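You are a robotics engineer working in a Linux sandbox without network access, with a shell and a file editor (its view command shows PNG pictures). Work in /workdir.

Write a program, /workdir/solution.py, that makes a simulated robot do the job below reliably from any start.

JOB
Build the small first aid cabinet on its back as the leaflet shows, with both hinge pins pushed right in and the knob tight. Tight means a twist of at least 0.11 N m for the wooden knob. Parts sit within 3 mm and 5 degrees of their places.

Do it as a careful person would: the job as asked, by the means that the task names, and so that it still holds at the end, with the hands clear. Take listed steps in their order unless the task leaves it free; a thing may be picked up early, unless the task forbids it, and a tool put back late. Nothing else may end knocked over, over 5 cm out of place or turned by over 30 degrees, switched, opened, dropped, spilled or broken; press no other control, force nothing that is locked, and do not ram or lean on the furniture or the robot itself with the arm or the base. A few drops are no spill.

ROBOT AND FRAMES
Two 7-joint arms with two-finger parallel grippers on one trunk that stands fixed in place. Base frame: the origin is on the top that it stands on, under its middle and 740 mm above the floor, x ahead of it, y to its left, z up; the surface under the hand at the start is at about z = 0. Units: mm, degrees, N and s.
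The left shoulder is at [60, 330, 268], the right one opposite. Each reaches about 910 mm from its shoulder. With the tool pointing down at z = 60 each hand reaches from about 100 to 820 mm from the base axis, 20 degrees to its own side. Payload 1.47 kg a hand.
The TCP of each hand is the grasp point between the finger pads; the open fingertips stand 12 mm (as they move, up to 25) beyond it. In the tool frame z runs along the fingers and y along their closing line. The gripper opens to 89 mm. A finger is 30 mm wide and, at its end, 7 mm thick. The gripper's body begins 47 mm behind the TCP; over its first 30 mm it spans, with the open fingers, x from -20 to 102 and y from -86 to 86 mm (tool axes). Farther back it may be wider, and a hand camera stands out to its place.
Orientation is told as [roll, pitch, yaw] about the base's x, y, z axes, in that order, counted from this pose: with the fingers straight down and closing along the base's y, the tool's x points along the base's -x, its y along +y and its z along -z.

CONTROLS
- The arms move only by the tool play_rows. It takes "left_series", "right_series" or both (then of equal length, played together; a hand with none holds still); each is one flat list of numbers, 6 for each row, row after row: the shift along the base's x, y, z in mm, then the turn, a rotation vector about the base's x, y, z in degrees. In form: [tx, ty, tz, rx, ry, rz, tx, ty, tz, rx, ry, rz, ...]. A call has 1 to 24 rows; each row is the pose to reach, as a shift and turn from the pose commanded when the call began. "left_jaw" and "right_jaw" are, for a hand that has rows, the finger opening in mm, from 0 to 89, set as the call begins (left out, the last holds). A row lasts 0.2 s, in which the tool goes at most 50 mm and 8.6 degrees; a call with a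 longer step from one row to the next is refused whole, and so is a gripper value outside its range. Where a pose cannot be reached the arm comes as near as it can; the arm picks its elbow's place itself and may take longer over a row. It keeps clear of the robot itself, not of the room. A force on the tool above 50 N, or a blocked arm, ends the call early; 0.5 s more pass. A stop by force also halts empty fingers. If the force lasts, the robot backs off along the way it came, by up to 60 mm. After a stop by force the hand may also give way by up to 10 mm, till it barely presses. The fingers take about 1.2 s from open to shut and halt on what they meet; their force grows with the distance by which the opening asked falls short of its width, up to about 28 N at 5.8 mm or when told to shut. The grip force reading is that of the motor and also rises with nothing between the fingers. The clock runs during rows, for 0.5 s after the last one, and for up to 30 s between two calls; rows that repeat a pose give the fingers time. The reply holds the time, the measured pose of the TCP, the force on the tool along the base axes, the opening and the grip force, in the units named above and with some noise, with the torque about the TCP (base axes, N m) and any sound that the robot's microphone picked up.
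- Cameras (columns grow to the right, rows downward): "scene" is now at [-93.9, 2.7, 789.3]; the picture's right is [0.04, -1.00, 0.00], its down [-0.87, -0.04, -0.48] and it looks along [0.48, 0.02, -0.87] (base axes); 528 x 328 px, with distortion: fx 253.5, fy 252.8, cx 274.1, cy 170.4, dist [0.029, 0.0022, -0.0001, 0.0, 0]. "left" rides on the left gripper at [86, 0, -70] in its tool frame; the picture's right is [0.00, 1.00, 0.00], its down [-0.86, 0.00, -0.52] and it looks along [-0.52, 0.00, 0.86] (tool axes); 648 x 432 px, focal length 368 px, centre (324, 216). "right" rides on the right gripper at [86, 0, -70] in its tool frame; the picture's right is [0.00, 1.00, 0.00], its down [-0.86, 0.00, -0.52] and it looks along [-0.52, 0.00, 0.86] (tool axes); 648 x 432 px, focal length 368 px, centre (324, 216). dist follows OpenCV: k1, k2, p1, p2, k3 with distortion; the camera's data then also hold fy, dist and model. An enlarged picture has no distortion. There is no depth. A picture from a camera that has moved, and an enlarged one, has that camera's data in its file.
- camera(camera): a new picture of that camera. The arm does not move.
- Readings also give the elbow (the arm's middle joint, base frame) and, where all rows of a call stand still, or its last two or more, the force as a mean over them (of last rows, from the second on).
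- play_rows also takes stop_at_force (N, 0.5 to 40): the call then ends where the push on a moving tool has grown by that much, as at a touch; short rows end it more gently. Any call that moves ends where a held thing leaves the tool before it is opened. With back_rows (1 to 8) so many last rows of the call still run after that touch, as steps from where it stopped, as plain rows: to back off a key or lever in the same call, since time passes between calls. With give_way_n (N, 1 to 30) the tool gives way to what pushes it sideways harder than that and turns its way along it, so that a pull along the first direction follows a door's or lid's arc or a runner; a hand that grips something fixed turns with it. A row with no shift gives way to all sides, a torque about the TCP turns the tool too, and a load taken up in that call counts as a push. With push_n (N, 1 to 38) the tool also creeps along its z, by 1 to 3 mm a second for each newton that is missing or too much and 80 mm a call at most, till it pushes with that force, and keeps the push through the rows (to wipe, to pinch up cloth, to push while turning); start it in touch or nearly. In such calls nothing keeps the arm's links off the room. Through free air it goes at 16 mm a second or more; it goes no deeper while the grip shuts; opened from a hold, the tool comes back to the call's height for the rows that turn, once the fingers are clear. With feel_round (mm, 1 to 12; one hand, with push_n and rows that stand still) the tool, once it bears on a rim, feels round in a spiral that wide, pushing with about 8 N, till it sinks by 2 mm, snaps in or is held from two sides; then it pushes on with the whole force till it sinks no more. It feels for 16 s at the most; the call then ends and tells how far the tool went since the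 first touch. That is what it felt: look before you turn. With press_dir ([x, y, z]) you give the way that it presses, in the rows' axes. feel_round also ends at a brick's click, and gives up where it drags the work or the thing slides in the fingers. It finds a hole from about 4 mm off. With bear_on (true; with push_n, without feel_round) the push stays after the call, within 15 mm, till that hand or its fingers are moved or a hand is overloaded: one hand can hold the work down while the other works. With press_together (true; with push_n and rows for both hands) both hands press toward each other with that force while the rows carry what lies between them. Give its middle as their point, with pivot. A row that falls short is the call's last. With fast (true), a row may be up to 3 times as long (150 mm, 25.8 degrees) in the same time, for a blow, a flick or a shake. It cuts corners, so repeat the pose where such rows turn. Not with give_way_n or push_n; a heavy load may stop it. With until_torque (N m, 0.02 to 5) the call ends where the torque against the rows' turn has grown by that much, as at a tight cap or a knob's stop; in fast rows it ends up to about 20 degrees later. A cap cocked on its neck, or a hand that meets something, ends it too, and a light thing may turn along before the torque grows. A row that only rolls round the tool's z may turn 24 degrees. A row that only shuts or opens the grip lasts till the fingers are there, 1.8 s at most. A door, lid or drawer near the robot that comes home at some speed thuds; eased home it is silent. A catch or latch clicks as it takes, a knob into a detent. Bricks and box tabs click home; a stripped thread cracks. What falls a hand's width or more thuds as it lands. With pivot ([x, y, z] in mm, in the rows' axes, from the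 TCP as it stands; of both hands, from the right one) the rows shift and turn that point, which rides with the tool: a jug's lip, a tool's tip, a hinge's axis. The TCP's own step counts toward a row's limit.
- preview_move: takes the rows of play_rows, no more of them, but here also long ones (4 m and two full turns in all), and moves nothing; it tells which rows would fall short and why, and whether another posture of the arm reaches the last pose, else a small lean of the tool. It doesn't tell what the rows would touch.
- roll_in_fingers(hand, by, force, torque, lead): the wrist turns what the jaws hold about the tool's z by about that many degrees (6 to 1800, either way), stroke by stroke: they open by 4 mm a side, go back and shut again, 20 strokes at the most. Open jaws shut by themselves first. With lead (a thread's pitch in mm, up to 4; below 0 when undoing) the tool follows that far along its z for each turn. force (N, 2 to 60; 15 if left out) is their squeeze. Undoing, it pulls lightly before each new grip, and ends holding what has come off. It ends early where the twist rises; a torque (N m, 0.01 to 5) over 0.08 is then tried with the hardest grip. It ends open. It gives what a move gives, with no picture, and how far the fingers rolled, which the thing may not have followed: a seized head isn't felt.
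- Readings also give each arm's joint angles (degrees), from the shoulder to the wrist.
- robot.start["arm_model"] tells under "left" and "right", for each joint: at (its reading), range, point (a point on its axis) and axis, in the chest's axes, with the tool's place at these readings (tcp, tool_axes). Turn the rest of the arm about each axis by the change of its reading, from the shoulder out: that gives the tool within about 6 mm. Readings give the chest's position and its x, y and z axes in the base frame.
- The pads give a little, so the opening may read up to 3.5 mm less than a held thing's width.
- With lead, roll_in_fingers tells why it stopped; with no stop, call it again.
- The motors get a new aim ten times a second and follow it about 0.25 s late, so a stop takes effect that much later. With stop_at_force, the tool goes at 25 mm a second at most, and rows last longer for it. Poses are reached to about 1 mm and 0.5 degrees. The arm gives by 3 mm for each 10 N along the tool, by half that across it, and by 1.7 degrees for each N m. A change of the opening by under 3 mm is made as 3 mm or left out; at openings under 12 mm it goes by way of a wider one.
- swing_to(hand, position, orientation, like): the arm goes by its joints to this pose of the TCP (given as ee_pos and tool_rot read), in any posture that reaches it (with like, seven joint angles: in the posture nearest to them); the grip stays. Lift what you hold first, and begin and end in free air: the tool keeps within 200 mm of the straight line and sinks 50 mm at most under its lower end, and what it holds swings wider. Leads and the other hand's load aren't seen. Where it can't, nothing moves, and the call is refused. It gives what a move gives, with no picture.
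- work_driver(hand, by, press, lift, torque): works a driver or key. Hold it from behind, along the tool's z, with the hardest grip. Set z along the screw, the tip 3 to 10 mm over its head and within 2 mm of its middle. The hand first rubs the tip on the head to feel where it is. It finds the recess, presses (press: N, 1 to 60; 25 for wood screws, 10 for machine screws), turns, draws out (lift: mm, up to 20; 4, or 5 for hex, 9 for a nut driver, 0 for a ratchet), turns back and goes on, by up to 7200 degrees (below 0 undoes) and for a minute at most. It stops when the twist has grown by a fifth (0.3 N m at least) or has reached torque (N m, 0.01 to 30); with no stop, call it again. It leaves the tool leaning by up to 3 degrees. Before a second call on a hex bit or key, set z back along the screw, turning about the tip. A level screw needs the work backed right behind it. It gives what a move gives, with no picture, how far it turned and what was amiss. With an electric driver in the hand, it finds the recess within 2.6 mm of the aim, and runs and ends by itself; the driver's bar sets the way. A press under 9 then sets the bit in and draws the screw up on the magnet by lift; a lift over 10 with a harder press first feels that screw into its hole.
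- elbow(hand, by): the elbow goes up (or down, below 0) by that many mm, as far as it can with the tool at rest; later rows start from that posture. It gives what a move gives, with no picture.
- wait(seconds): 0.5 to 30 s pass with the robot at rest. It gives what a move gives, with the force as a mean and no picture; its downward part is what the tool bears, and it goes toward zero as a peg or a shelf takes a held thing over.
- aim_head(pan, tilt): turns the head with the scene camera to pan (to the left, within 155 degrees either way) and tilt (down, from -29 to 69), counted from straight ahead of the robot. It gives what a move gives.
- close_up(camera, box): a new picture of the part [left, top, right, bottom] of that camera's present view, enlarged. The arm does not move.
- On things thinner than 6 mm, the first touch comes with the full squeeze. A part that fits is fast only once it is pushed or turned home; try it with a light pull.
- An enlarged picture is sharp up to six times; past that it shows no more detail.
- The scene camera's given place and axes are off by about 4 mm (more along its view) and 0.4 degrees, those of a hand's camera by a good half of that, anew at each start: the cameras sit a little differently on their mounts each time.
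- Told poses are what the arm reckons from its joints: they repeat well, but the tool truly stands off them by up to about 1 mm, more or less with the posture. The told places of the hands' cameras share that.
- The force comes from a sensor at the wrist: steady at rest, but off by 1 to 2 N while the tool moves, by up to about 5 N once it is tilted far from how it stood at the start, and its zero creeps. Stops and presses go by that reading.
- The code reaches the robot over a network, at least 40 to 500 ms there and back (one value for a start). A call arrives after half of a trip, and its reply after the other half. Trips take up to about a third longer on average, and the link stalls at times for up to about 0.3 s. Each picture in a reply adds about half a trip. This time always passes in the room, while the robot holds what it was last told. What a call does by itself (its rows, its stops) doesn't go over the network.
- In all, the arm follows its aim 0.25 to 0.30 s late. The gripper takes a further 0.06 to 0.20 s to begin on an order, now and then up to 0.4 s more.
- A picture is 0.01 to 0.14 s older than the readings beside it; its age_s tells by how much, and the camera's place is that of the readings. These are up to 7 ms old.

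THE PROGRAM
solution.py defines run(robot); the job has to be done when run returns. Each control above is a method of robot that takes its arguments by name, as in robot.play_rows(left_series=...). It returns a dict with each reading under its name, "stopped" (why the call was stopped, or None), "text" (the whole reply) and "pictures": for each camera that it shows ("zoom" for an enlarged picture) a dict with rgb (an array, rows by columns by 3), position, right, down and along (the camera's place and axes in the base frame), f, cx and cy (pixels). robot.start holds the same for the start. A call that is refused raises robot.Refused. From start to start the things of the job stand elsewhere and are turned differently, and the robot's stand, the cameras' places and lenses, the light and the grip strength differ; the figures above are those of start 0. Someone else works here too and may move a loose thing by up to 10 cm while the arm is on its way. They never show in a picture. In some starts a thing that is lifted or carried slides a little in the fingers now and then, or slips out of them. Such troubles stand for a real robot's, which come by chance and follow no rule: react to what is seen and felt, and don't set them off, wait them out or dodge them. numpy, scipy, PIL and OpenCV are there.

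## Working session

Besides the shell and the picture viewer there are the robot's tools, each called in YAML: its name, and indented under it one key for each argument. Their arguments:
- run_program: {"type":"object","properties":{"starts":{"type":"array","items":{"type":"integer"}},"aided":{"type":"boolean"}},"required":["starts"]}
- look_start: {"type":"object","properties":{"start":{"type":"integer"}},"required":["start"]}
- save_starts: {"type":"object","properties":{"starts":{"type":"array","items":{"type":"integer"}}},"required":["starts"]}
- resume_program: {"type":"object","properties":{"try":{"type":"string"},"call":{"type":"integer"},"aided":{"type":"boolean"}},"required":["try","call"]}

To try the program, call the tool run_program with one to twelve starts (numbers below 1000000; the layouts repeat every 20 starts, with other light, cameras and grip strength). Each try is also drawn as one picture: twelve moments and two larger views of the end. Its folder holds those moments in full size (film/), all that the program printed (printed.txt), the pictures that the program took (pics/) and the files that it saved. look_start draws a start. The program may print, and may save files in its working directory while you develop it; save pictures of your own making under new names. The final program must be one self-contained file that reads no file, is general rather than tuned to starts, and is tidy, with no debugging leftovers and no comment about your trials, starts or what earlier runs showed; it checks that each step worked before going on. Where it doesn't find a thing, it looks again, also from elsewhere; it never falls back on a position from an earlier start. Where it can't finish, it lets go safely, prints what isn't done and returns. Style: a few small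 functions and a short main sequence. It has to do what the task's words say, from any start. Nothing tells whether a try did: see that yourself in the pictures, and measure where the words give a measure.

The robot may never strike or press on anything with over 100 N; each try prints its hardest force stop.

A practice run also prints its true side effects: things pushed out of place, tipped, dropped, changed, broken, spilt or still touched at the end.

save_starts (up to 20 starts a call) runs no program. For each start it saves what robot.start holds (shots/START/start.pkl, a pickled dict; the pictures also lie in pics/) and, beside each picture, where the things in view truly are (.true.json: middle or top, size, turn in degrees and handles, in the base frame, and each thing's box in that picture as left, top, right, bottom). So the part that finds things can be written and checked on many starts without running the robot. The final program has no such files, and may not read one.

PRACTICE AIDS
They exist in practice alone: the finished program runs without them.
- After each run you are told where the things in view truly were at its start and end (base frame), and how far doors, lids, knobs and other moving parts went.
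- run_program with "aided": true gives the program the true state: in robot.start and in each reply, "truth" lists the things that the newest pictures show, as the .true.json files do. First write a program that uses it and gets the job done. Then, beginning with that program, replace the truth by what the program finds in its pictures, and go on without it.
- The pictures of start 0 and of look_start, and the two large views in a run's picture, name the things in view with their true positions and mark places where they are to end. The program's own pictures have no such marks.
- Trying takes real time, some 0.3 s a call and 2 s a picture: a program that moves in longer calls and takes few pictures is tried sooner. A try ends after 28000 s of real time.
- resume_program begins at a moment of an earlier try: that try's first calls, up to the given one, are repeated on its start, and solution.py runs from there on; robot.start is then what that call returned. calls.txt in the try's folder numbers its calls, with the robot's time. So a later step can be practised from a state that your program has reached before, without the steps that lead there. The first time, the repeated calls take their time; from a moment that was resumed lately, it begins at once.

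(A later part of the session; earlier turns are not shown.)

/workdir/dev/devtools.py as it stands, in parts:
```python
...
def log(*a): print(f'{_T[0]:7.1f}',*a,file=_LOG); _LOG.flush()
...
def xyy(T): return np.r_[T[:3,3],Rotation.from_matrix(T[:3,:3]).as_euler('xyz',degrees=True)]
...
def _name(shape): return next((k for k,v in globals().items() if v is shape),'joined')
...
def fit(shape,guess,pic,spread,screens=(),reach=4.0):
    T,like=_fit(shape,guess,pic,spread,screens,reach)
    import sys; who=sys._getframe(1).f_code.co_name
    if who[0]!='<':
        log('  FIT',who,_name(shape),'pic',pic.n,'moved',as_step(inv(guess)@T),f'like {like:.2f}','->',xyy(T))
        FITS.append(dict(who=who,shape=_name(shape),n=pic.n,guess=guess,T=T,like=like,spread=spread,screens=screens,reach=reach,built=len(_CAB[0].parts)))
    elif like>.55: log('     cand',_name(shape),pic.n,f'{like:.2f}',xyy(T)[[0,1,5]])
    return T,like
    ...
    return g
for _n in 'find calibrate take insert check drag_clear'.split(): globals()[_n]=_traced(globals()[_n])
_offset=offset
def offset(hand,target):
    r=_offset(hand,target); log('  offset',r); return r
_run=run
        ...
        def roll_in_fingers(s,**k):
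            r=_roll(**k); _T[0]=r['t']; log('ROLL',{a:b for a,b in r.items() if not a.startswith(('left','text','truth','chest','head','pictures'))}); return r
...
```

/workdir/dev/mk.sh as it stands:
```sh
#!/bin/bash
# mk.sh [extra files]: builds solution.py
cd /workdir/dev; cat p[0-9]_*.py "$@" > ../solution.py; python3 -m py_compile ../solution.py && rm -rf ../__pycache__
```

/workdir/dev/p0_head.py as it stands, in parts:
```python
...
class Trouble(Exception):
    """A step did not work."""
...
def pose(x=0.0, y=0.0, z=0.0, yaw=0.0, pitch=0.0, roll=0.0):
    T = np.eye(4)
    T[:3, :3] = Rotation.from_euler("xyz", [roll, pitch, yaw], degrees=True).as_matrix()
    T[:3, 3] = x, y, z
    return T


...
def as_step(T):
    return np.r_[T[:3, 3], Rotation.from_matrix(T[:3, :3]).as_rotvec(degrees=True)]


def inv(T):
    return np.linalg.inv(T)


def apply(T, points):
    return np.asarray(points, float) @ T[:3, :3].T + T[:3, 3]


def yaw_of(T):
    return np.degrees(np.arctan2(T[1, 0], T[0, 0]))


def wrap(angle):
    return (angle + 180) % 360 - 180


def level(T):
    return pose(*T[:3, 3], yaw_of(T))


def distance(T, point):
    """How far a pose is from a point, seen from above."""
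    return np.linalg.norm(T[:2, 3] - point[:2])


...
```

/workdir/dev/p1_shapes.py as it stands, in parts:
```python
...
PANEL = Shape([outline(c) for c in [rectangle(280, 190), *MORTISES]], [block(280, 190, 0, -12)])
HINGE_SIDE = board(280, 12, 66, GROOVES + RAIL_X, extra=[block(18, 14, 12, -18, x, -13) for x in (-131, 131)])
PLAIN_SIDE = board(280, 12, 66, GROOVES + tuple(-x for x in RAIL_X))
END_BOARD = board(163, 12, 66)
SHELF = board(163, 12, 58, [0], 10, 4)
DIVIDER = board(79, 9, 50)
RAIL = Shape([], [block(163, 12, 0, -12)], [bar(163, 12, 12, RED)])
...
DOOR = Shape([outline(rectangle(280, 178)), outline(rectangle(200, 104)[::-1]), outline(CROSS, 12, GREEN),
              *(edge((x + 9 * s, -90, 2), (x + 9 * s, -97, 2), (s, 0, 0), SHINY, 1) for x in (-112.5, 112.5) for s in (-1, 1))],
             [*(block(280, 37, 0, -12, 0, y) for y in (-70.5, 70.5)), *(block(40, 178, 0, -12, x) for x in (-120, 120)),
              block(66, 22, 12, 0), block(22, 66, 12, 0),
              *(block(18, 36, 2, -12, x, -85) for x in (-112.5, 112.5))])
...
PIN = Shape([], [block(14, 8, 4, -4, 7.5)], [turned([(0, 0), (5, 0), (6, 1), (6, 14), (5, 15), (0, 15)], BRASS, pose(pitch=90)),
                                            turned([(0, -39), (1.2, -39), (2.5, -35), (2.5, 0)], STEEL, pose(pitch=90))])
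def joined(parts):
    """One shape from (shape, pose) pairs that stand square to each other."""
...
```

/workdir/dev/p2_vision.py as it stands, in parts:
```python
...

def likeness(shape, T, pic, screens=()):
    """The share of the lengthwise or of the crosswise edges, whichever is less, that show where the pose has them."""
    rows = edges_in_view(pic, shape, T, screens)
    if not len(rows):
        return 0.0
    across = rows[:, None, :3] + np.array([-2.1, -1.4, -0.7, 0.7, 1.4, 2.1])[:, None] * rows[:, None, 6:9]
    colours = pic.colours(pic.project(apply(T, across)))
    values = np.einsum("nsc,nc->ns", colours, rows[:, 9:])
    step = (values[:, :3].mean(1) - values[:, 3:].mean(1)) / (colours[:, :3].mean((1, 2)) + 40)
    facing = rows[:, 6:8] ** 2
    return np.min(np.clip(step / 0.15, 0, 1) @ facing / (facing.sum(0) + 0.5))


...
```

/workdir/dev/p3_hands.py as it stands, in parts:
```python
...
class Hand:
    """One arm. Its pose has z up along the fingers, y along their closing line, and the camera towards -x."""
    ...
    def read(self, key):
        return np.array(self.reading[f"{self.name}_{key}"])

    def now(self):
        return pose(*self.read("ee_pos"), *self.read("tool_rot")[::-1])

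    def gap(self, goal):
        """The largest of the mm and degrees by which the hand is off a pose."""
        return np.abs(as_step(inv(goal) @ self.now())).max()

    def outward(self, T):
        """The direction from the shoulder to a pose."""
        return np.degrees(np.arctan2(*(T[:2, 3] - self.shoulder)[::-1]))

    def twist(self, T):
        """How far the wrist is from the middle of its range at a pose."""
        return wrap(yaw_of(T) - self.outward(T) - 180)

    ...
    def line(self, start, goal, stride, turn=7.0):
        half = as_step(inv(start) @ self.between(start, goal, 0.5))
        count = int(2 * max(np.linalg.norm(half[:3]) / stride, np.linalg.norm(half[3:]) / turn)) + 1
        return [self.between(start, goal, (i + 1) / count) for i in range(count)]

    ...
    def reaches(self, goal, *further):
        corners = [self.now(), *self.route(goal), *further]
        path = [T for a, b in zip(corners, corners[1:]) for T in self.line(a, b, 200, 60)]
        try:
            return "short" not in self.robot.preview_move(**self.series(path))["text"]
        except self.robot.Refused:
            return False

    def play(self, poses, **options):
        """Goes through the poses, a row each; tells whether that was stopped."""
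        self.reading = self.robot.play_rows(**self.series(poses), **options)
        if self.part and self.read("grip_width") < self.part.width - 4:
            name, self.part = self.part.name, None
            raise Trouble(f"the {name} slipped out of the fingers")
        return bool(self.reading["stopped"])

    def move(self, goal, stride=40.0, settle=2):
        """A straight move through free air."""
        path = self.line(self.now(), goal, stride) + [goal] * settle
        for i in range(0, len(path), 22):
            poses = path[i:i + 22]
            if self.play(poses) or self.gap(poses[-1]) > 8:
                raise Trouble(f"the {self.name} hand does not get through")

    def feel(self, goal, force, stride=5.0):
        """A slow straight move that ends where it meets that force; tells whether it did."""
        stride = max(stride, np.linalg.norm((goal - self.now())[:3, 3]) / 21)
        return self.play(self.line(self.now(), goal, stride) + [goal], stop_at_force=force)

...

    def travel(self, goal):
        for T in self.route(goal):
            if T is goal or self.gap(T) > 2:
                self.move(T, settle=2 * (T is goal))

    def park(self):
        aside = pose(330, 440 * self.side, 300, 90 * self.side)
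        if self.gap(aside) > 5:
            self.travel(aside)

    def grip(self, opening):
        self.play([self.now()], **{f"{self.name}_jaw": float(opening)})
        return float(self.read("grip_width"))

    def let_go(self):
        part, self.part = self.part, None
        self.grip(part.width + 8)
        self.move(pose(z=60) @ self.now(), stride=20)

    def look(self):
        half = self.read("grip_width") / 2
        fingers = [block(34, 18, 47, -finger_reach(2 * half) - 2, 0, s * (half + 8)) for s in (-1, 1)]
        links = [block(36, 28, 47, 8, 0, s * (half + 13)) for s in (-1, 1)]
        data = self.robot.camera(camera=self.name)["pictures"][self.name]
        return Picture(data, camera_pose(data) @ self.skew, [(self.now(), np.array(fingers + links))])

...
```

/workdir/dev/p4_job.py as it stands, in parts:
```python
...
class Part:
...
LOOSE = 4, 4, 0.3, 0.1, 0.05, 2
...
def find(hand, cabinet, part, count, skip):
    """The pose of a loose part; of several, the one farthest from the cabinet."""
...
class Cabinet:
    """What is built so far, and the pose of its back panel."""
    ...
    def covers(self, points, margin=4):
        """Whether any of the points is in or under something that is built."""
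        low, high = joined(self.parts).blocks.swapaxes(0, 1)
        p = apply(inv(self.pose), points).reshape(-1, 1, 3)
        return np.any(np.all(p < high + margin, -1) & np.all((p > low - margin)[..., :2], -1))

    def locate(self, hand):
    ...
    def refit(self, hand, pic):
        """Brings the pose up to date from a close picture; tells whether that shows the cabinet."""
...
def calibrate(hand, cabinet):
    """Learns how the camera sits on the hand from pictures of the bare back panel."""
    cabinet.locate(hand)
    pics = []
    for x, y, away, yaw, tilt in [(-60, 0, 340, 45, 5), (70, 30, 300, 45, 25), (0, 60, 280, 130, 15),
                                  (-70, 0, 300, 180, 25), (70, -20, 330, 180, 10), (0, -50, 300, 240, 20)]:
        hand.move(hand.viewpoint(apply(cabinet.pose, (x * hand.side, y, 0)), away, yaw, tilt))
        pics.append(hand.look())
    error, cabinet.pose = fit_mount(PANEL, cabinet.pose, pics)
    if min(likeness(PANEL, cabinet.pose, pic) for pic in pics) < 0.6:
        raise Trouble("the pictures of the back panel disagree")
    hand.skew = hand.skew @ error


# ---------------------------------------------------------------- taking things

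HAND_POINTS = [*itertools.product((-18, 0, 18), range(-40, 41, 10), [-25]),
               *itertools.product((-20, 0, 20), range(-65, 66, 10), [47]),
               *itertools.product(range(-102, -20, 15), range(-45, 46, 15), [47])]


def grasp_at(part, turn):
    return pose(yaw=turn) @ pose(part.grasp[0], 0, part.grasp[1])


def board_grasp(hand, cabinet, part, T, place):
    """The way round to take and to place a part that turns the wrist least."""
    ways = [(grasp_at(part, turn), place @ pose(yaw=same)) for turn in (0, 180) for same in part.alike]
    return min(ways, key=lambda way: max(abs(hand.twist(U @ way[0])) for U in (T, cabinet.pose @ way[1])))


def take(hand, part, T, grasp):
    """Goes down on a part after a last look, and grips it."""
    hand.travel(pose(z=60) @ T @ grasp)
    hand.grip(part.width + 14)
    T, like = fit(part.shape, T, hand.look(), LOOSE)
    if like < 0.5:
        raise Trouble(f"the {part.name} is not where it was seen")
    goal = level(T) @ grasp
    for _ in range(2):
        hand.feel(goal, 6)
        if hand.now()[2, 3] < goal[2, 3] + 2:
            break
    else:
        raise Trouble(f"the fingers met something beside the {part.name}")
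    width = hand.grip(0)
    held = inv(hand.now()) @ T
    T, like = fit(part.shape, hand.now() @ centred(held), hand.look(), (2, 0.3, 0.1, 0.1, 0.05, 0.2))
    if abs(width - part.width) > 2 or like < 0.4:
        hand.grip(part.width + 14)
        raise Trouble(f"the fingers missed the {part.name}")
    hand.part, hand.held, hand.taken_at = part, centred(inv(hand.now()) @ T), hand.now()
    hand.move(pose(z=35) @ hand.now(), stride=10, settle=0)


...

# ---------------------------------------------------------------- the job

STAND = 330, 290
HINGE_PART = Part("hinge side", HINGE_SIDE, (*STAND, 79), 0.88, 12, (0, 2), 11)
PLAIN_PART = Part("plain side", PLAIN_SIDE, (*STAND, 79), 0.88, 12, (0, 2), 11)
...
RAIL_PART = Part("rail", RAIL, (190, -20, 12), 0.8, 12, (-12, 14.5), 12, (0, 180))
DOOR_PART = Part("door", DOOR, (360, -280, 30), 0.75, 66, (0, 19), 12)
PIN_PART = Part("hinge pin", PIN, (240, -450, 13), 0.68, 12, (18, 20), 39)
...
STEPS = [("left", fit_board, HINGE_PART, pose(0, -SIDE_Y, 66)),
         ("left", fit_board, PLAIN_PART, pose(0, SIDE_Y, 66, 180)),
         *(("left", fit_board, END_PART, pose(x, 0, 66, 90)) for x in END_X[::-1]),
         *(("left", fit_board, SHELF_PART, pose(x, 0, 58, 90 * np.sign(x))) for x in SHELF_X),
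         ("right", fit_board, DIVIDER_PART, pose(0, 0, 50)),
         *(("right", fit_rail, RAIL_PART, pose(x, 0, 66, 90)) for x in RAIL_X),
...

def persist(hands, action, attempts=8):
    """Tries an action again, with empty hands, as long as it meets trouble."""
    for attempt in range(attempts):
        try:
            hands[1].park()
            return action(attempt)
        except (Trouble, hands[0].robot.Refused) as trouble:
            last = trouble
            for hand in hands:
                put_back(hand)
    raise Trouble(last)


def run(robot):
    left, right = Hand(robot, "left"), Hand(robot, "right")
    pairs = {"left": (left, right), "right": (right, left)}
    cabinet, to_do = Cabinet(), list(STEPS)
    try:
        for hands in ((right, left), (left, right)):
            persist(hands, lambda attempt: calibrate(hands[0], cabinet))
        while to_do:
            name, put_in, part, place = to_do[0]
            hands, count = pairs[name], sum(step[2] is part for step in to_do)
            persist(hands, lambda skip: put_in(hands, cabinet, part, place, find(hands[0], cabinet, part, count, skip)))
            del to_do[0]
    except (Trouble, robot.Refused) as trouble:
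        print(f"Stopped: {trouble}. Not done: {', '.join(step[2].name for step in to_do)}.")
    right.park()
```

```bash
cd /workdir/dev; python3 - <<'E'
def sub(f,a,b,n=1):
    s=open(f).read(); assert s.count(a)>=1,(f,a); assert n==0 or s.count(a)==n,(f,a,s.count(a)); open(f,'w').write(s.replace(a,b))
f='p3_hands.py'
s=open(f).read()
a=s.index('    def feel(self'); b=s.index('    def travel(self')
s=s[:a]+'''    def push(self, shift, force, stride=5.0):
        """A slow shift that ends where it meets that force; tells whether it did."""
        goal = pose(*shift) @ self.now()
        stride = max(stride, np.linalg.norm(shift) / 21)
        return self.play(self.line(self.now(), goal, stride) + [goal], stop_at_force=force)

    def hover(self, goal):
        """Comes to rest exactly at a pose close by. The arm makes no tiny steps, hence the detour."""
        detour = pose(z=4) @ goal @ pose(yaw=1.5)
        for _ in range(4):
            self.play(self.line(self.now(), detour, 40) + [goal, goal], stop_at_force=5)
            if self.gap(goal) < 0.25:
                break

'''+s[b:]
open(f,'w').write(s)
sub('p2_vision.py','''def likeness(shape, T, pic, screens=()):
    """The share of the lengthwise or of the crosswise edges, whichever is less, that show where the pose has them."""''','''def likeness(shape, T, pic, screens=(), pick=np.min):
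    """The share of the lengthwise or of the crosswise edges, as picked, that show where the pose has them."""''')
sub('p2_vision.py','return np.min(np.clip(step','return pick(np.clip(step')
f='p4_job.py'
s=open(f).read()
a=s.index('# ---------------------------------------------------------------- taking things'); b=s.index('# ---------------------------------------------------------------- the job')
s=s[:a]+'''# ---------------------------------------------------------------- taking things

def hand_points():
    """Points on the outside of a hand that is ready to grip a rail."""
    heights = np.r_[-25:35:4, 35:43, 60]
    widths = np.interp(heights, [-25, -18, 12, 16, 35, 42, 60], [18, 25, 25, 30, 46, 63, 56])
    flanks = [(x, s * y, z) for x in (-18, 0, 18) for s in (-1, 1) for y, z in zip(widths, heights)]
    return flanks + list(itertools.product(range(-102, 0, 10), range(-40, 41, 10), [45]))


def grasp_at(part, turn):
    return pose(yaw=turn) @ pose(part.grasp[0], 0, part.grasp[1])


def board_grasp(hand, cabinet, part, T, place):
    """The way round to take and to place a part that turns the wrist least."""
    ways = [(grasp_at(part, turn), place @ pose(yaw=same)) for turn in (0, 180) for same in part.alike]
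    return min(ways, key=lambda way: max(abs(hand.twist(U @ way[0])) for U in (T, cabinet.pose @ way[1])))


def take(hand, part, T, grasp, lean=np.eye(4)):
    """Goes down on a part after a last look, and grips it. lean is how the part tips as the fingers square it."""
    hand.travel(pose(z=65) @ T @ lean @ grasp @ pose(-20))
    hand.grip(part.width + 10)
    T, like = fit(part.shape, T, hand.look(), LOOSE)
    if like < 0.5:
        raise Trouble(f"the {part.name} is not where it was seen")
    T = level(T) @ lean
    hand.hover(pose(z=55) @ T @ grasp)
    hand.push((0, 0, -55), 6)
    if hand.gap(T @ grasp) > 2.5:
        raise Trouble(f"the fingers met something beside the {part.name}")
    if abs(hand.grip(0) - part.width) > 2:
        hand.grip(part.width + 10)
        raise Trouble(f"the fingers missed the {part.name}")
    held = inv(hand.now()) @ T
    hand.held = pose(held[0, 3], 0, held[2, 3], 180 * round(yaw_of(held) / 180), -np.degrees(np.arcsin(held[2, 0])))
    hand.part, hand.taken_at = part, hand.now()
    hand.move(pose(z=35) @ hand.now(), stride=10, settle=0)


def put_back(hand):
    """Sets what the hand holds down where it came from, and rises."""
    if hand.part:
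        hand.push((0, 0, 70), 15)
        hand.travel(pose(z=45) @ hand.taken_at)
        hand.hover(pose(z=40) @ hand.taken_at)
        hand.push((0, 0, -41), 5)
        hand.let_go()


# ---------------------------------------------------------------- putting things in

PECKS = 0.7 * np.array([(0, 0), (0, 1), (0, -1), (1, 0), (-1, 0), (1, 1), (-1, -1), (1, -1), (-1, 1),
                        (0, 2), (0, -2), (2, 0), (-2, 0), (1, 2), (-1, -2), (1, -2), (-1, 2)])


def line_up(hand, cabinet, approach, back=0):
    """Carries the load near a pose in the cabinet's frame, and looks at both from there."""
    for _ in range(2):
        hand.travel(cabinet.pose @ approach @ inv(hand.held) @ pose(-back))
        hand.grip(0)
        pic = hand.look()
        if cabinet.refit(hand, pic):
            return pic
        cabinet.locate(hand)
    raise Trouble("the cabinet does not show from close by")


def offset(hand, target):
    """Where the load is, along the axes of its target."""
    return (inv(target) @ hand.now() @ hand.held)[:3, 3]


def insert(hand, cabinet, place):
    """Lets the load straight down into its place, feeling for the way in, and presses it home."""
    part = hand.part
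    beside = len(cabinet.parts) < 3  # a side would hide its own mortises
    line_up(hand, cabinet, place @ (pose(0, 30, 110) if beside else pose(z=part.depth + 30)), back=70 * beside)
    target = cabinet.pose @ place
    # A touch beside the way in tells how low the load hangs, even if it has slid in the fingers.
    (hand.travel if beside else hand.move)(target @ pose(0, 4, part.depth + 18) @ inv(hand.held))
    if not hand.push((0, 0, -22), 2, stride=1.5):
        raise Trouble(f"the {part.name} meets nothing")
    hand.held = pose(z=part.depth - offset(hand, target)[2]) @ hand.held
    for x, y in PECKS:
        hand.hover(target @ pose(x, y, part.depth + 2) @ inv(hand.held))
        hand.push((0, 0, -7), 2, stride=1.5)
        if offset(hand, target)[2] < part.depth - 3.5:
            break
    else:
        raise Trouble(f"the {part.name} does not go in")
    for _ in range(3):
        hand.push((0, 0, -offset(hand, target)[2] - 4), 8)
        if offset(hand, target)[2] < 1.5:
            return
    raise Trouble(f"the {part.name} sticks")


def check(hand, cabinet, part, place):
    """Lets go, and looks whether the part sits in its place."""
    hand.let_go()
    hand.grip(60)
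    pic = hand.look()
    cabinet.parts.append((part.shape, place))
    cabinet.refit(hand, pic)
    screens = [(cabinet.pose, joined(cabinet.parts).blocks)]
    T, _ = fit(part.shape, cabinet.pose @ place, pic, (1.5, 1.5, 1, 0.05, 0.3, 0.5), screens, reach=2)
    like = likeness(part.shape, T, pic, screens, np.max)


def fit_board(hands, cabinet, part, place, T):
    hand = hands[0]
    grasp, place = board_grasp(hand, cabinet, part, T, place)
    take(hand, part, T, grasp)
    insert(hand, cabinet, place)
    check(hand, cabinet, part, place)


def rail_grasps(hands, part, T):
    """Yields hand, grasp and lean for a rail: upright first, then tipped over one of its lower edges."""
    for angle in (0, 6, -6, 10, -10, 14, -14, 18, -18, 21, -21):
        rim = pose(0, -6 * np.sign(angle), -12)
        lean = rim @ pose(roll=angle) @ inv(rim)
        for hand in hands:
            grasps = [pose(z=12 * np.sin(np.radians(abs(angle)))) @ grasp_at(part, turn) for turn in (0, 180)]
            for grasp in sorted(grasps, key=lambda grasp: abs(hand.twist(T @ grasp))):
                yield hand, grasp, lean


def fit_rail(hands, cabinet, part, place, T):
    """Takes the rail with whichever hand gets at it, leaning away from the cabinet if need be."""
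    for hand, grasp, lean in rail_grasps(hands, part, T):
        if not cabinet.covers(apply(T @ lean @ grasp, hand_points())):
            hands[hand is hands[0]].park()
            if hand.reaches(T @ lean @ grasp):
                take(hand, part, T, grasp, lean)
                place = min((place, place @ pose(yaw=180)), key=lambda P: abs(hand.twist(cabinet.pose @ P @ grasp)))
                insert(hand, cabinet, place)
                return check(hand, cabinet, part, place)
    raise Trouble("the rail lies where no hand can grip it")


def fit_door(hands, cabinet, part, place, T):
    """Brings the knuckles in between the side's with the door ajar, then lays it flat."""
    hand = hands[0]
    take(hand, part, T, board_grasp(hand, cabinet, part, T, place)[0])

    def hinged(angle, x, lift):
        return cabinet.pose @ pose(x, -97, 72) @ pose(roll=angle) @ pose(0, 97, 6 + lift) @ inv(hand.held)

    pic = line_up(hand, cabinet, pose(z=50) @ place)
    fit(DOOR, hand.now() @ hand.held, pic, (1, 0.3, 4, 0.1, 1, 0.1))
    down = -hinged(14, 0, 0)[:3, 2]
    hand.move(hinged(14, 0, 24))
    for x in (0, 0, 0.7, -0.7, 1.4, -1.4):
        hand.hover(hinged(14, x, 16))
        free = hand.read("ft_torque")
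        stopped = hand.push(9 * down, 2.5, stride=1.2)
        if not stopped and np.linalg.norm(hand.read("ft_torque") - free) < 0.1:
            break
    else:
        raise Trouble("the door's knuckles do not pass the side's")
    hand.push(6 * down, 3, stride=2.2)
    hand.play([hinged(angle, x, 1) for angle in (12, 10, 8, 6, 4, 2, 0, 0)])
    hand.push((0, 0, -4), 4, stride=1.2)
    if offset(hand, cabinet.pose @ place)[2] > 2:
        raise Trouble("the door does not lie flat")
    check(hand, cabinet, part, place)


def fit_pin(hands, cabinet, part, place, T):
    """Pushes a pin through the knuckles in short strokes, watching that the cabinet stays put."""
    hand = hands[0]
    roll = np.clip((215 - distance(T, hand.shoulder)) / 6, 0, 12) * np.sign(wrap(yaw_of(T) - hand.outward(T)))
    take(hand, part, T, grasp_at(part, 0), pose(roll=roll))
    pic = line_up(hand, cabinet, place @ pose(48))
    fit(PIN, hand.now() @ hand.held, pic, (1, 0.3, 4, 0.1, 3, 0.3))
    for y, z in 2 * PECKS[:9]:
        out, axis = 42, (cabinet.pose @ place)[:3, 0]
        hand.hover(cabinet.pose @ place @ pose(out, y, z) @ inv(hand.held))
        for _ in range(10):
            stopped = hand.push(-axis * min(15, out + 3), 5, stride=2.2)
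            cabinet.refit(hand, hand.look())
            before, out = out, offset(hand, cabinet.pose @ place)[0]
            if out < 1 and (stopped or out < -1):
                return check(hand, cabinet, part, place)
            if out > before - 1:
                break
        hand.push(axis * (43 - out), 15)
    raise Trouble("the pin does not go in")


def fit_knob(hands, cabinet, part, place, T):
    """Sets the knob on the door's stud and turns it till it is tight."""
    hand = hands[0]
    take(hand, part, pose(*T[:3, 3], 90), grasp_at(part, 0))
    place = place @ pose(yaw=100)
    insert(hand, cabinet, pose(z=6) @ place)
    hand.part = None
    for _ in range(6):
        hand.reading = hand.robot.roll_in_fingers(hand=hand.name, by=1800, force=15, torque=0.16, lead=1.0)
        if hand.reading["stopped"]:
            break
        hand.move(cabinet.pose @ place @ pose(z=offset(hand, cabinet.pose @ place)[2]) @ inv(hand.held))
    hand.part = part
    check(hand, cabinet, part, place)


'''+s[b:]
a=s.index('HINGE_PART ='); b=s.index('DOOR_PART =')
s=s[:a]+'''HINGE_PART = Part("hinge side", HINGE_SIDE, (*STAND, 79), 0.88, 12, (0, -16), 11)
PLAIN_PART = Part("plain side", PLAIN_SIDE, (*STAND, 79), 0.88, 12, (0, -16), 11)
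END_PART = Part("end board", END_BOARD, (*STAND, 79), 0.8, 12, (0, -16), 66, (0, 180))
SHELF_PART = Part("shelf", SHELF, (*STAND, 71), 0.8, 12, (0, -14), 66)
DIVIDER_PART = Part("divider", DIVIDER, (320, -470, 55), 0.68, 9, (0, -10), 58, (0, 180))
RAIL_PART = Part("rail", RAIL, (190, -20, 12), 0.8, 12, (0, 14.5), 12, (0, 180))
'''+s[b:]
a=s.index('def persist'); 
s=s[:a]+'''def persist(hands, action, attempts=8):
    """Tries an action again, with empty hands, as long as it meets trouble."""
    for attempt in range(attempts):
        try:
            for hand in hands:
                put_back(hand)
            hands[1].park()
            return action(attempt)
        except (Trouble, hands[0].robot.Refused) as trouble:
            last = trouble
    raise Trouble(last)


def run(robot):
    left, right = Hand(robot, "left"), Hand(robot, "right")
    pairs = {"left": (left, right), "right": (right, left)}
    cabinet, to_do = Cabinet(), list(STEPS)
    try:
        for hands in ((right, left), (left, right)):
            persist(hands, lambda attempt: calibrate(hands[0], cabinet))
        while to_do:
            name, put_in, part, place = to_do[0]
            hands, count = pairs[name], sum(step[2] is part for step in to_do)
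            persist(hands, lambda skip: put_in(hands, cabinet, part, place, find(hands[0], cabinet, part, count, skip)))
            del to_do[0]
    except Trouble as trouble:
        print(f"Stopped: {trouble}. Not done: {', '.join(step[2].name for step in to_do)}.")
    try:
        persist((right, left), lambda attempt: right.park())
    except Trouble as trouble:
        print(f"The hands are not put aside: {trouble}.")
'''
s=s.replace('''    error, cabinet.pose = fit_mount(PANEL, cabinet.pose, pics)
    if min(likeness(PANEL, cabinet.pose, pic) for pic in pics) < 0.6:
        raise Trouble("the pictures of the back panel disagree")
    hand.skew = hand.skew @ error''','''    error, T = fit_mount(PANEL, cabinet.pose, pics)
    if min(likeness(PANEL, T, pic) for pic in pics) < 0.6:
        raise Trouble("the pictures of the back panel disagree")
    hand.skew, cabinet.pose = hand.skew @ error, level(T)''')
open(f,'w').write(s)
s=open('devtools.py').read()
s=s.replace(" check drag_clear'"," check'")
s=s.replace("_offset=offset","""_lik=likeness
def likeness(shape,T,pic,screens=(),pick=np.min):
    r=_lik(shape,T,pic,screens,pick)
    if pick is np.max: log('  LIKE',_name(shape),pic.n,f'{r:.2f}')
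    return r
_fm=fit_mount
def fit_mount(*a):
    e,T=_fm(*a); log('MOUNT',as_step(e),xyy(T)); return e,T
_offset=offset""")
s=s.replace("r=_offset(hand,target); log('  offset',r); return r","r=_offset(hand,target); import sys; log('  offset',hand.part and hand.part.name,r,sys._getframe(1).f_lineno); return r")
open('devtools.py','w').write(s)
E
./mk.sh devtools.py
```

```text
(no output)
```

run_program:
  starts: [0,9,19,3]
  aided: true

```text
start 0: the program ran to its end; ended at 1115 s after 780 calls; force stops 0; side effects: none; picture: runs/024_start0/film.png
truly, at the start (base frame, mm): cabinet back panel middle [387.0, 39.0, 6.0], turned -91.0 degrees; hinge side middle [363.0, 278.0, 47.0], turned -169.0 degrees; plain side middle [372.0, 228.0, 41.0], turned -169.0 degrees; end board middle [331.0, 444.0, 46.0], turned -79.0 degrees; grooved shelf middle [348.0, 358.0, 42.0], turned -79.0 degrees; end board middle [339.0, 401.0, 46.0], turned -79.0 degrees; grooved shelf middle [356.0, 314.0, 42.0], turned -79.0 degrees; divider middle [341.0, -396.0, 30.0], turned 6.0 degrees; guard rail middle [178.0, 117.0, 6.0], turned -2.0 degrees; guard rail middle [135.0, -24.0, 6.0], turned -3.0 degrees; guard rail middle [265.0, 73.0, 6.0], turned -1.0 degrees; glazed cabinet door middle [360.0, -238.0, 30.0], turned 180.0 degrees; hinge pin middle [202.0, -409.0, 13.0], turned -84.0 degrees; hinge pin middle [247.0, -405.0, 13.0], turned -84.0 degrees; wooden knob middle [587.0, -291.0, 15.0], turned -122.0 degrees; board stand middle [352.0, 336.0, 15.0], turned -79.0 degrees
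truly, at the end (base frame, mm): cabinet back panel middle [387.0, 40.0, 6.0], turned -91.0 degrees; hinge side middle [297.0, 41.0, 46.0], turned -91.0 degrees; plain side middle [471.0, 39.0, 40.0], turned 89.0 degrees; end board middle [385.0, -86.0, 45.0], turned -91.0 degrees; grooved shelf middle [388.0, 82.0, 41.0], turned -91.0 degrees; end board middle [390.0, 166.0, 45.0], turned -91.0 degrees; grooved shelf middle [387.0, -2.0, 41.0], turned 89.0 degrees; divider middle [341.0, -396.0, 30.0], turned 6.0 degrees; guard rail middle [178.0, 117.0, 6.0], turned -2.0 degrees; guard rail middle [135.0, -24.0, 6.0], turned -3.0 degrees; guard rail middle [265.0, 73.0, 6.0], turned -1.0 degrees; glazed cabinet door middle [360.0, -238.0, 30.0], turned 180.0 degrees; hinge pin middle [202.0, -409.0, 13.0], turned -84.0 degrees; hinge pin middle [247.0, -405.0, 13.0], turned -84.0 degrees; wooden knob middle [587.0, -291.0, 15.0], turned -122.0 degrees; pin block middle [287.0, -401.0, 8.0], turned -84.0 degrees
337 TROUBLE the plain side does not go in
394 TROUBLE the left hand does not get through
549 TROUBLE the plain side does not go in
1014 TROUBLE the divider is not where it was seen
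1024 TROUBLE the divider is not where it was seen
1039 TROUBLE the divider is not where it was seen
1054 TROUBLE the divider is not where it was seen
1066 TROUBLE the divider is not where it was seen
1078 TROUBLE the divider is not where it was seen
1091 TROUBLE the divider is not where it was seen
1109 TROUBLE the divider is not where it was seen
1109 TROUBLE the divider is not where it was seen
Stopped: the divider is not where it was seen. Not done: divider, rail, rail, rail, door, hinge pin, hinge pin, knob.
end 1115.4 64 pics

start 9: the program ran to its end; ended at 1581 s after 1083 calls; force stops 0; side effects: none; picture: runs/024_start9/film.png
truly, at the start (base frame, mm): cabinet back panel middle [367.0, 45.0, 6.0], turned -88.0 degrees; hinge side middle [339.0, 307.0, 47.0], turned 168.0 degrees; plain side middle [328.0, 257.0, 41.0], turned 168.0 degrees; end board middle [373.0, 472.0, 46.0], turned -102.0 degrees; grooved shelf middle [355.0, 386.0, 42.0], turned -102.0 degrees; end board middle [364.0, 429.0, 46.0], turned -102.0 degrees; grooved shelf middle [346.0, 343.0, 42.0], turned -102.0 degrees; divider middle [367.0, -418.0, 30.0], turned -13.0 degrees; guard rail middle [141.0, 31.0, 6.0], turned 10.0 degrees; guard rail middle [193.0, -109.0, 6.0], turned 2.0 degrees; guard rail middle [239.0, 28.0, 6.0], turned 4.0 degrees; glazed cabinet door middle [360.0, -238.0, 30.0], turned 180.0 degrees; wooden knob middle [496.0, -375.0, 15.0], turned -109.0 degrees; board stand middle [351.0, 365.0, 15.0], turned -102.0 degrees; leaflet middle [633.0, 37.0, 133.0], turned -90.0 degrees; short glazing bead middle [415.0, 560.0, 9.0], turned -90.0 degrees
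truly, at the end (base frame, mm): cabinet back panel middle [366.0, 48.0, 6.0], turned -88.0 degrees; hinge side middle [276.0, 45.0, 46.0], turned -88.0 degrees; plain side middle [449.0, 52.0, 40.0], turned 92.0 degrees; end board middle [371.0, -77.0, 45.0], turned -88.0 degrees; grooved shelf middle [368.0, 6.0, 41.0], turned 92.0 degrees; end board middle [361.0, 174.0, 45.0], turned -88.0 degrees; grooved shelf middle [364.0, 90.0, 41.0], turned -88.0 degrees; divider middle [366.0, 48.0, 37.0], turned 93.0 degrees; guard rail middle [362.0, 148.0, 72.0], turned -88.0 degrees; guard rail middle [365.0, 65.0, 72.0], turned -88.0 degrees; guard rail middle [369.0, -19.0, 72.0], turned -88.0 degrees; glazed cabinet door middle [362.0, -229.0, 30.0], turned -180.0 degrees; hinge pin middle [231.0, -387.0, 13.0], turned -103.0 degrees; hinge pin middle [274.0, -397.0, 13.0], turned -103.0 degrees; wooden knob middle [496.0, -375.0, 15.0], turned -109.0 degrees; pin block middle [313.0, -406.0, 8.0], turned -103.0 degrees
849 TROUBLE the rail sticks
1058 TROUBLE the cabinet does not show from close by
1128 TROUBLE the cabinet does not show from close by
1208 TROUBLE the cabinet does not show from close by
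1275 TROUBLE the cabinet does not show from close by
1344 TROUBLE the cabinet does not show from close by
1413 TROUBLE the cabinet does not show from close by
1484 TROUBLE the cabinet does not show from close by
1552 TROUBLE the cabinet does not show from close by
1552 TROUBLE the cabinet does not show from close by
Stopped: the cabinet does not show from close by. Not done: door, hinge pin, hinge pin, knob.
end 1581.0 106 pics

start 19: the program ran to its end; ended at 921 s after 536 calls; force stops 0; side effects: none; picture: runs/024_start19/film.png
truly, at the start (base frame, mm): cabinet back panel middle [316.0, -19.0, 6.0], turned -90.0 degrees; hinge side middle [258.0, 239.0, 47.0], turned -172.0 degrees; plain side middle [265.0, 188.0, 41.0], turned -172.0 degrees; end board middle [234.0, 406.0, 46.0], turned -82.0 degrees; grooved shelf middle [246.0, 319.0, 42.0], turned -82.0 degrees; end board middle [240.0, 363.0, 46.0], turned -82.0 degrees; grooved shelf middle [253.0, 275.0, 42.0], turned -82.0 degrees; divider middle [320.0, -449.0, 30.0], turned -5.0 degrees; guard rail middle [99.0, 63.0, 6.0], turned 5.0 degrees; guard rail middle [126.0, -178.0, 6.0], turned 3.0 degrees; guard rail middle [170.0, -52.0, 6.0], turned 9.0 degrees; glazed cabinet door middle [313.0, -276.0, 30.0], turned 179.0 degrees; hinge pin middle [225.0, -440.0, 13.0], turned -95.0 degrees; wooden knob middle [497.0, -360.0, 15.0], turned -109.0 degrees; leaflet middle [579.0, -30.0, 133.0], turned -90.0 degrees; door rest middle [312.0, -283.0, 9.0], turned -1.0 degrees
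truly, at the end (base frame, mm): cabinet back panel middle [312.0, -20.0, 6.0], turned -90.0 degrees; hinge side middle [219.0, -21.0, 45.0], turned -90.0 degrees; plain side middle [276.0, 121.0, 57.0], turned 162.0 degrees; end board middle [234.0, 406.0, 46.0], turned -82.0 degrees; grooved shelf middle [246.0, 319.0, 42.0], turned -82.0 degrees; end board middle [240.0, 362.0, 46.0], turned -82.0 degrees; grooved shelf middle [253.0, 275.0, 42.0], turned -82.0 degrees; divider middle [320.0, -449.0, 30.0], turned -5.0 degrees; guard rail middle [99.0, 63.0, 6.0], turned 5.0 degrees; guard rail middle [126.0, -178.0, 6.0], turned 3.0 degrees; guard rail middle [170.0, -52.0, 6.0], turned 9.0 degrees; glazed cabinet door middle [313.0, -276.0, 30.0], turned 179.0 degrees; hinge pin middle [180.0, -436.0, 13.0], turned -95.0 degrees; hinge pin middle [225.0, -440.0, 13.0], turned -95.0 degrees; wooden knob middle [497.0, -360.0, 15.0], turned -109.0 degrees; pin block middle [265.0, -444.0, 8.0], turned -95.0 degrees
315 TROUBLE the plain side does not go in
512 TROUBLE the plain side does not go in
566 TROUBLE the plain side slipped out of the fingers
637 TROUBLE no plain side is to be seen
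704 TROUBLE no plain side is to be seen
774 TROUBLE no plain side is to be seen
844 TROUBLE no plain side is to be seen
915 TROUBLE no plain side is to be seen
915 TROUBLE no plain side is to be seen
Stopped: no plain side is to be seen. Not done: plain side, end board, end board, shelf, shelf, divider, rail, rail, rail, door, hinge pin, hinge pin, knob.
end 921.1 76 pics

start 3: the program ran to its end; ended at 899 s after 540 calls; force stops 0; side effects: none; picture: runs/024_start3/film.png
truly, at the start (base frame, mm): cabinet back panel middle [373.0, 38.0, 6.0], turned -94.0 degrees; hinge side middle [284.0, 301.0, 47.0], turned 169.0 degrees; plain side middle [275.0, 251.0, 41.0], turned 169.0 degrees; end board middle [315.0, 468.0, 46.0], turned -101.0 degrees; grooved shelf middle [299.0, 381.0, 42.0], turned -101.0 degrees; end board middle [307.0, 424.0, 46.0], turned -101.0 degrees; grooved shelf middle [291.0, 338.0, 42.0], turned -101.0 degrees; divider middle [361.0, -428.0, 30.0], turned 5.0 degrees; guard rail middle [144.0, 46.0, 6.0], turned 16.0 degrees; guard rail middle [200.0, -75.0, 6.0], turned 0.0 degrees; guard rail middle [239.0, -36.0, 6.0], turned 3.0 degrees; glazed cabinet door middle [367.0, -247.0, 30.0], turned -176.0 degrees; wooden knob middle [505.0, -426.0, 15.0], turned -114.0 degrees; door rest middle [368.0, -254.0, 9.0], turned 4.0 degrees; pin block middle [306.0, -433.0, 8.0], turned -85.0 degrees; board stand middle [295.0, 360.0, 15.0], turned -101.0 degrees
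truly, at the end (base frame, mm): cabinet back panel middle [373.0, 38.0, 6.0], turned -94.0 degrees; hinge side middle [284.0, 44.0, 46.0], turned -94.0 degrees; plain side middle [456.0, 31.0, 40.0], turned 86.0 degrees; end board middle [383.0, 163.0, 45.0], turned -94.0 degrees; grooved shelf middle [371.0, -5.0, 41.0], turned 86.0 degrees; end board middle [365.0, -89.0, 45.0], turned -94.0 degrees; grooved shelf middle [377.0, 79.0, 41.0], turned -94.0 degrees; divider middle [361.0, -428.0, 30.0], turned 5.0 degrees; guard rail middle [144.0, 46.0, 6.0], turned 16.0 degrees; guard rail middle [200.0, -75.0, 6.0], turned 0.0 degrees; guard rail middle [239.0, -36.0, 6.0], turned 3.0 degrees; glazed cabinet door middle [367.0, -247.0, 30.0], turned -176.0 degrees; hinge pin middle [221.0, -440.0, 13.0], turned -85.0 degrees; hinge pin middle [266.0, -436.0, 13.0], turned -85.0 degrees; wooden knob middle [505.0, -426.0, 15.0], turned -114.0 degrees; pin block middle [306.0, -433.0, 8.0], turned -85.0 degrees
225 TROUBLE the hinge side does not go in
774 TROUBLE the divider is not where it was seen
788 TROUBLE the divider is not where it was seen
805 TROUBLE the divider is not where it was seen
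827 TROUBLE the divider is not where it was seen
840 TROUBLE the divider is not where it was seen
856 TROUBLE the divider is not where it was seen
870 TROUBLE the divider is not where it was seen
892 TROUBLE the divider is not where it was seen
892 TROUBLE the divider is not where it was seen
Stopped: the divider is not where it was seen. Not done: divider, rail, rail, rail, door, hinge pin, hinge pin, knob.
end 898.8 59 pics
```

```bash
cd /workdir; ls; ls dev runs | head -100; wc -l dev/p*.py dev/devtools.py
```

```text
dev
pics
runs
shots
solution.py
start0
tab.py
dev:
devtools.py
h1.py
kin.py
lg
mk.sh
mont.py
off.py
old
p0_head.py
p1_shapes.py
p2_vision.py
p3_hands.py
p4_job.py
rv.py
s0.py
s1.py
x1.py
x2.py

runs:
002_start1
003_start0
004_start0
005_start0
006_start0
007_start0
008_start0
009_start0
010_start0
011_start0
012_start0
013_start0
014_start0
015_start0
016_start0
017_start13
017_start17
017_start19
017_start2
017_start4
017_start6
017_start9
018_start0
018_start9
019_start0
019_start9
020_start0
020_start9
021_start0
021_start19
021_start3
021_start9
022_start0
023_start0
024_start0
024_start19
024_start3
024_start9
   65 dev/p0_head.py
  121 dev/p1_shapes.py
  156 dev/p2_vision.py
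  138 dev/p3_hands.py
  362 dev/p4_job.py
   85 dev/devtools.py
  927 total
```

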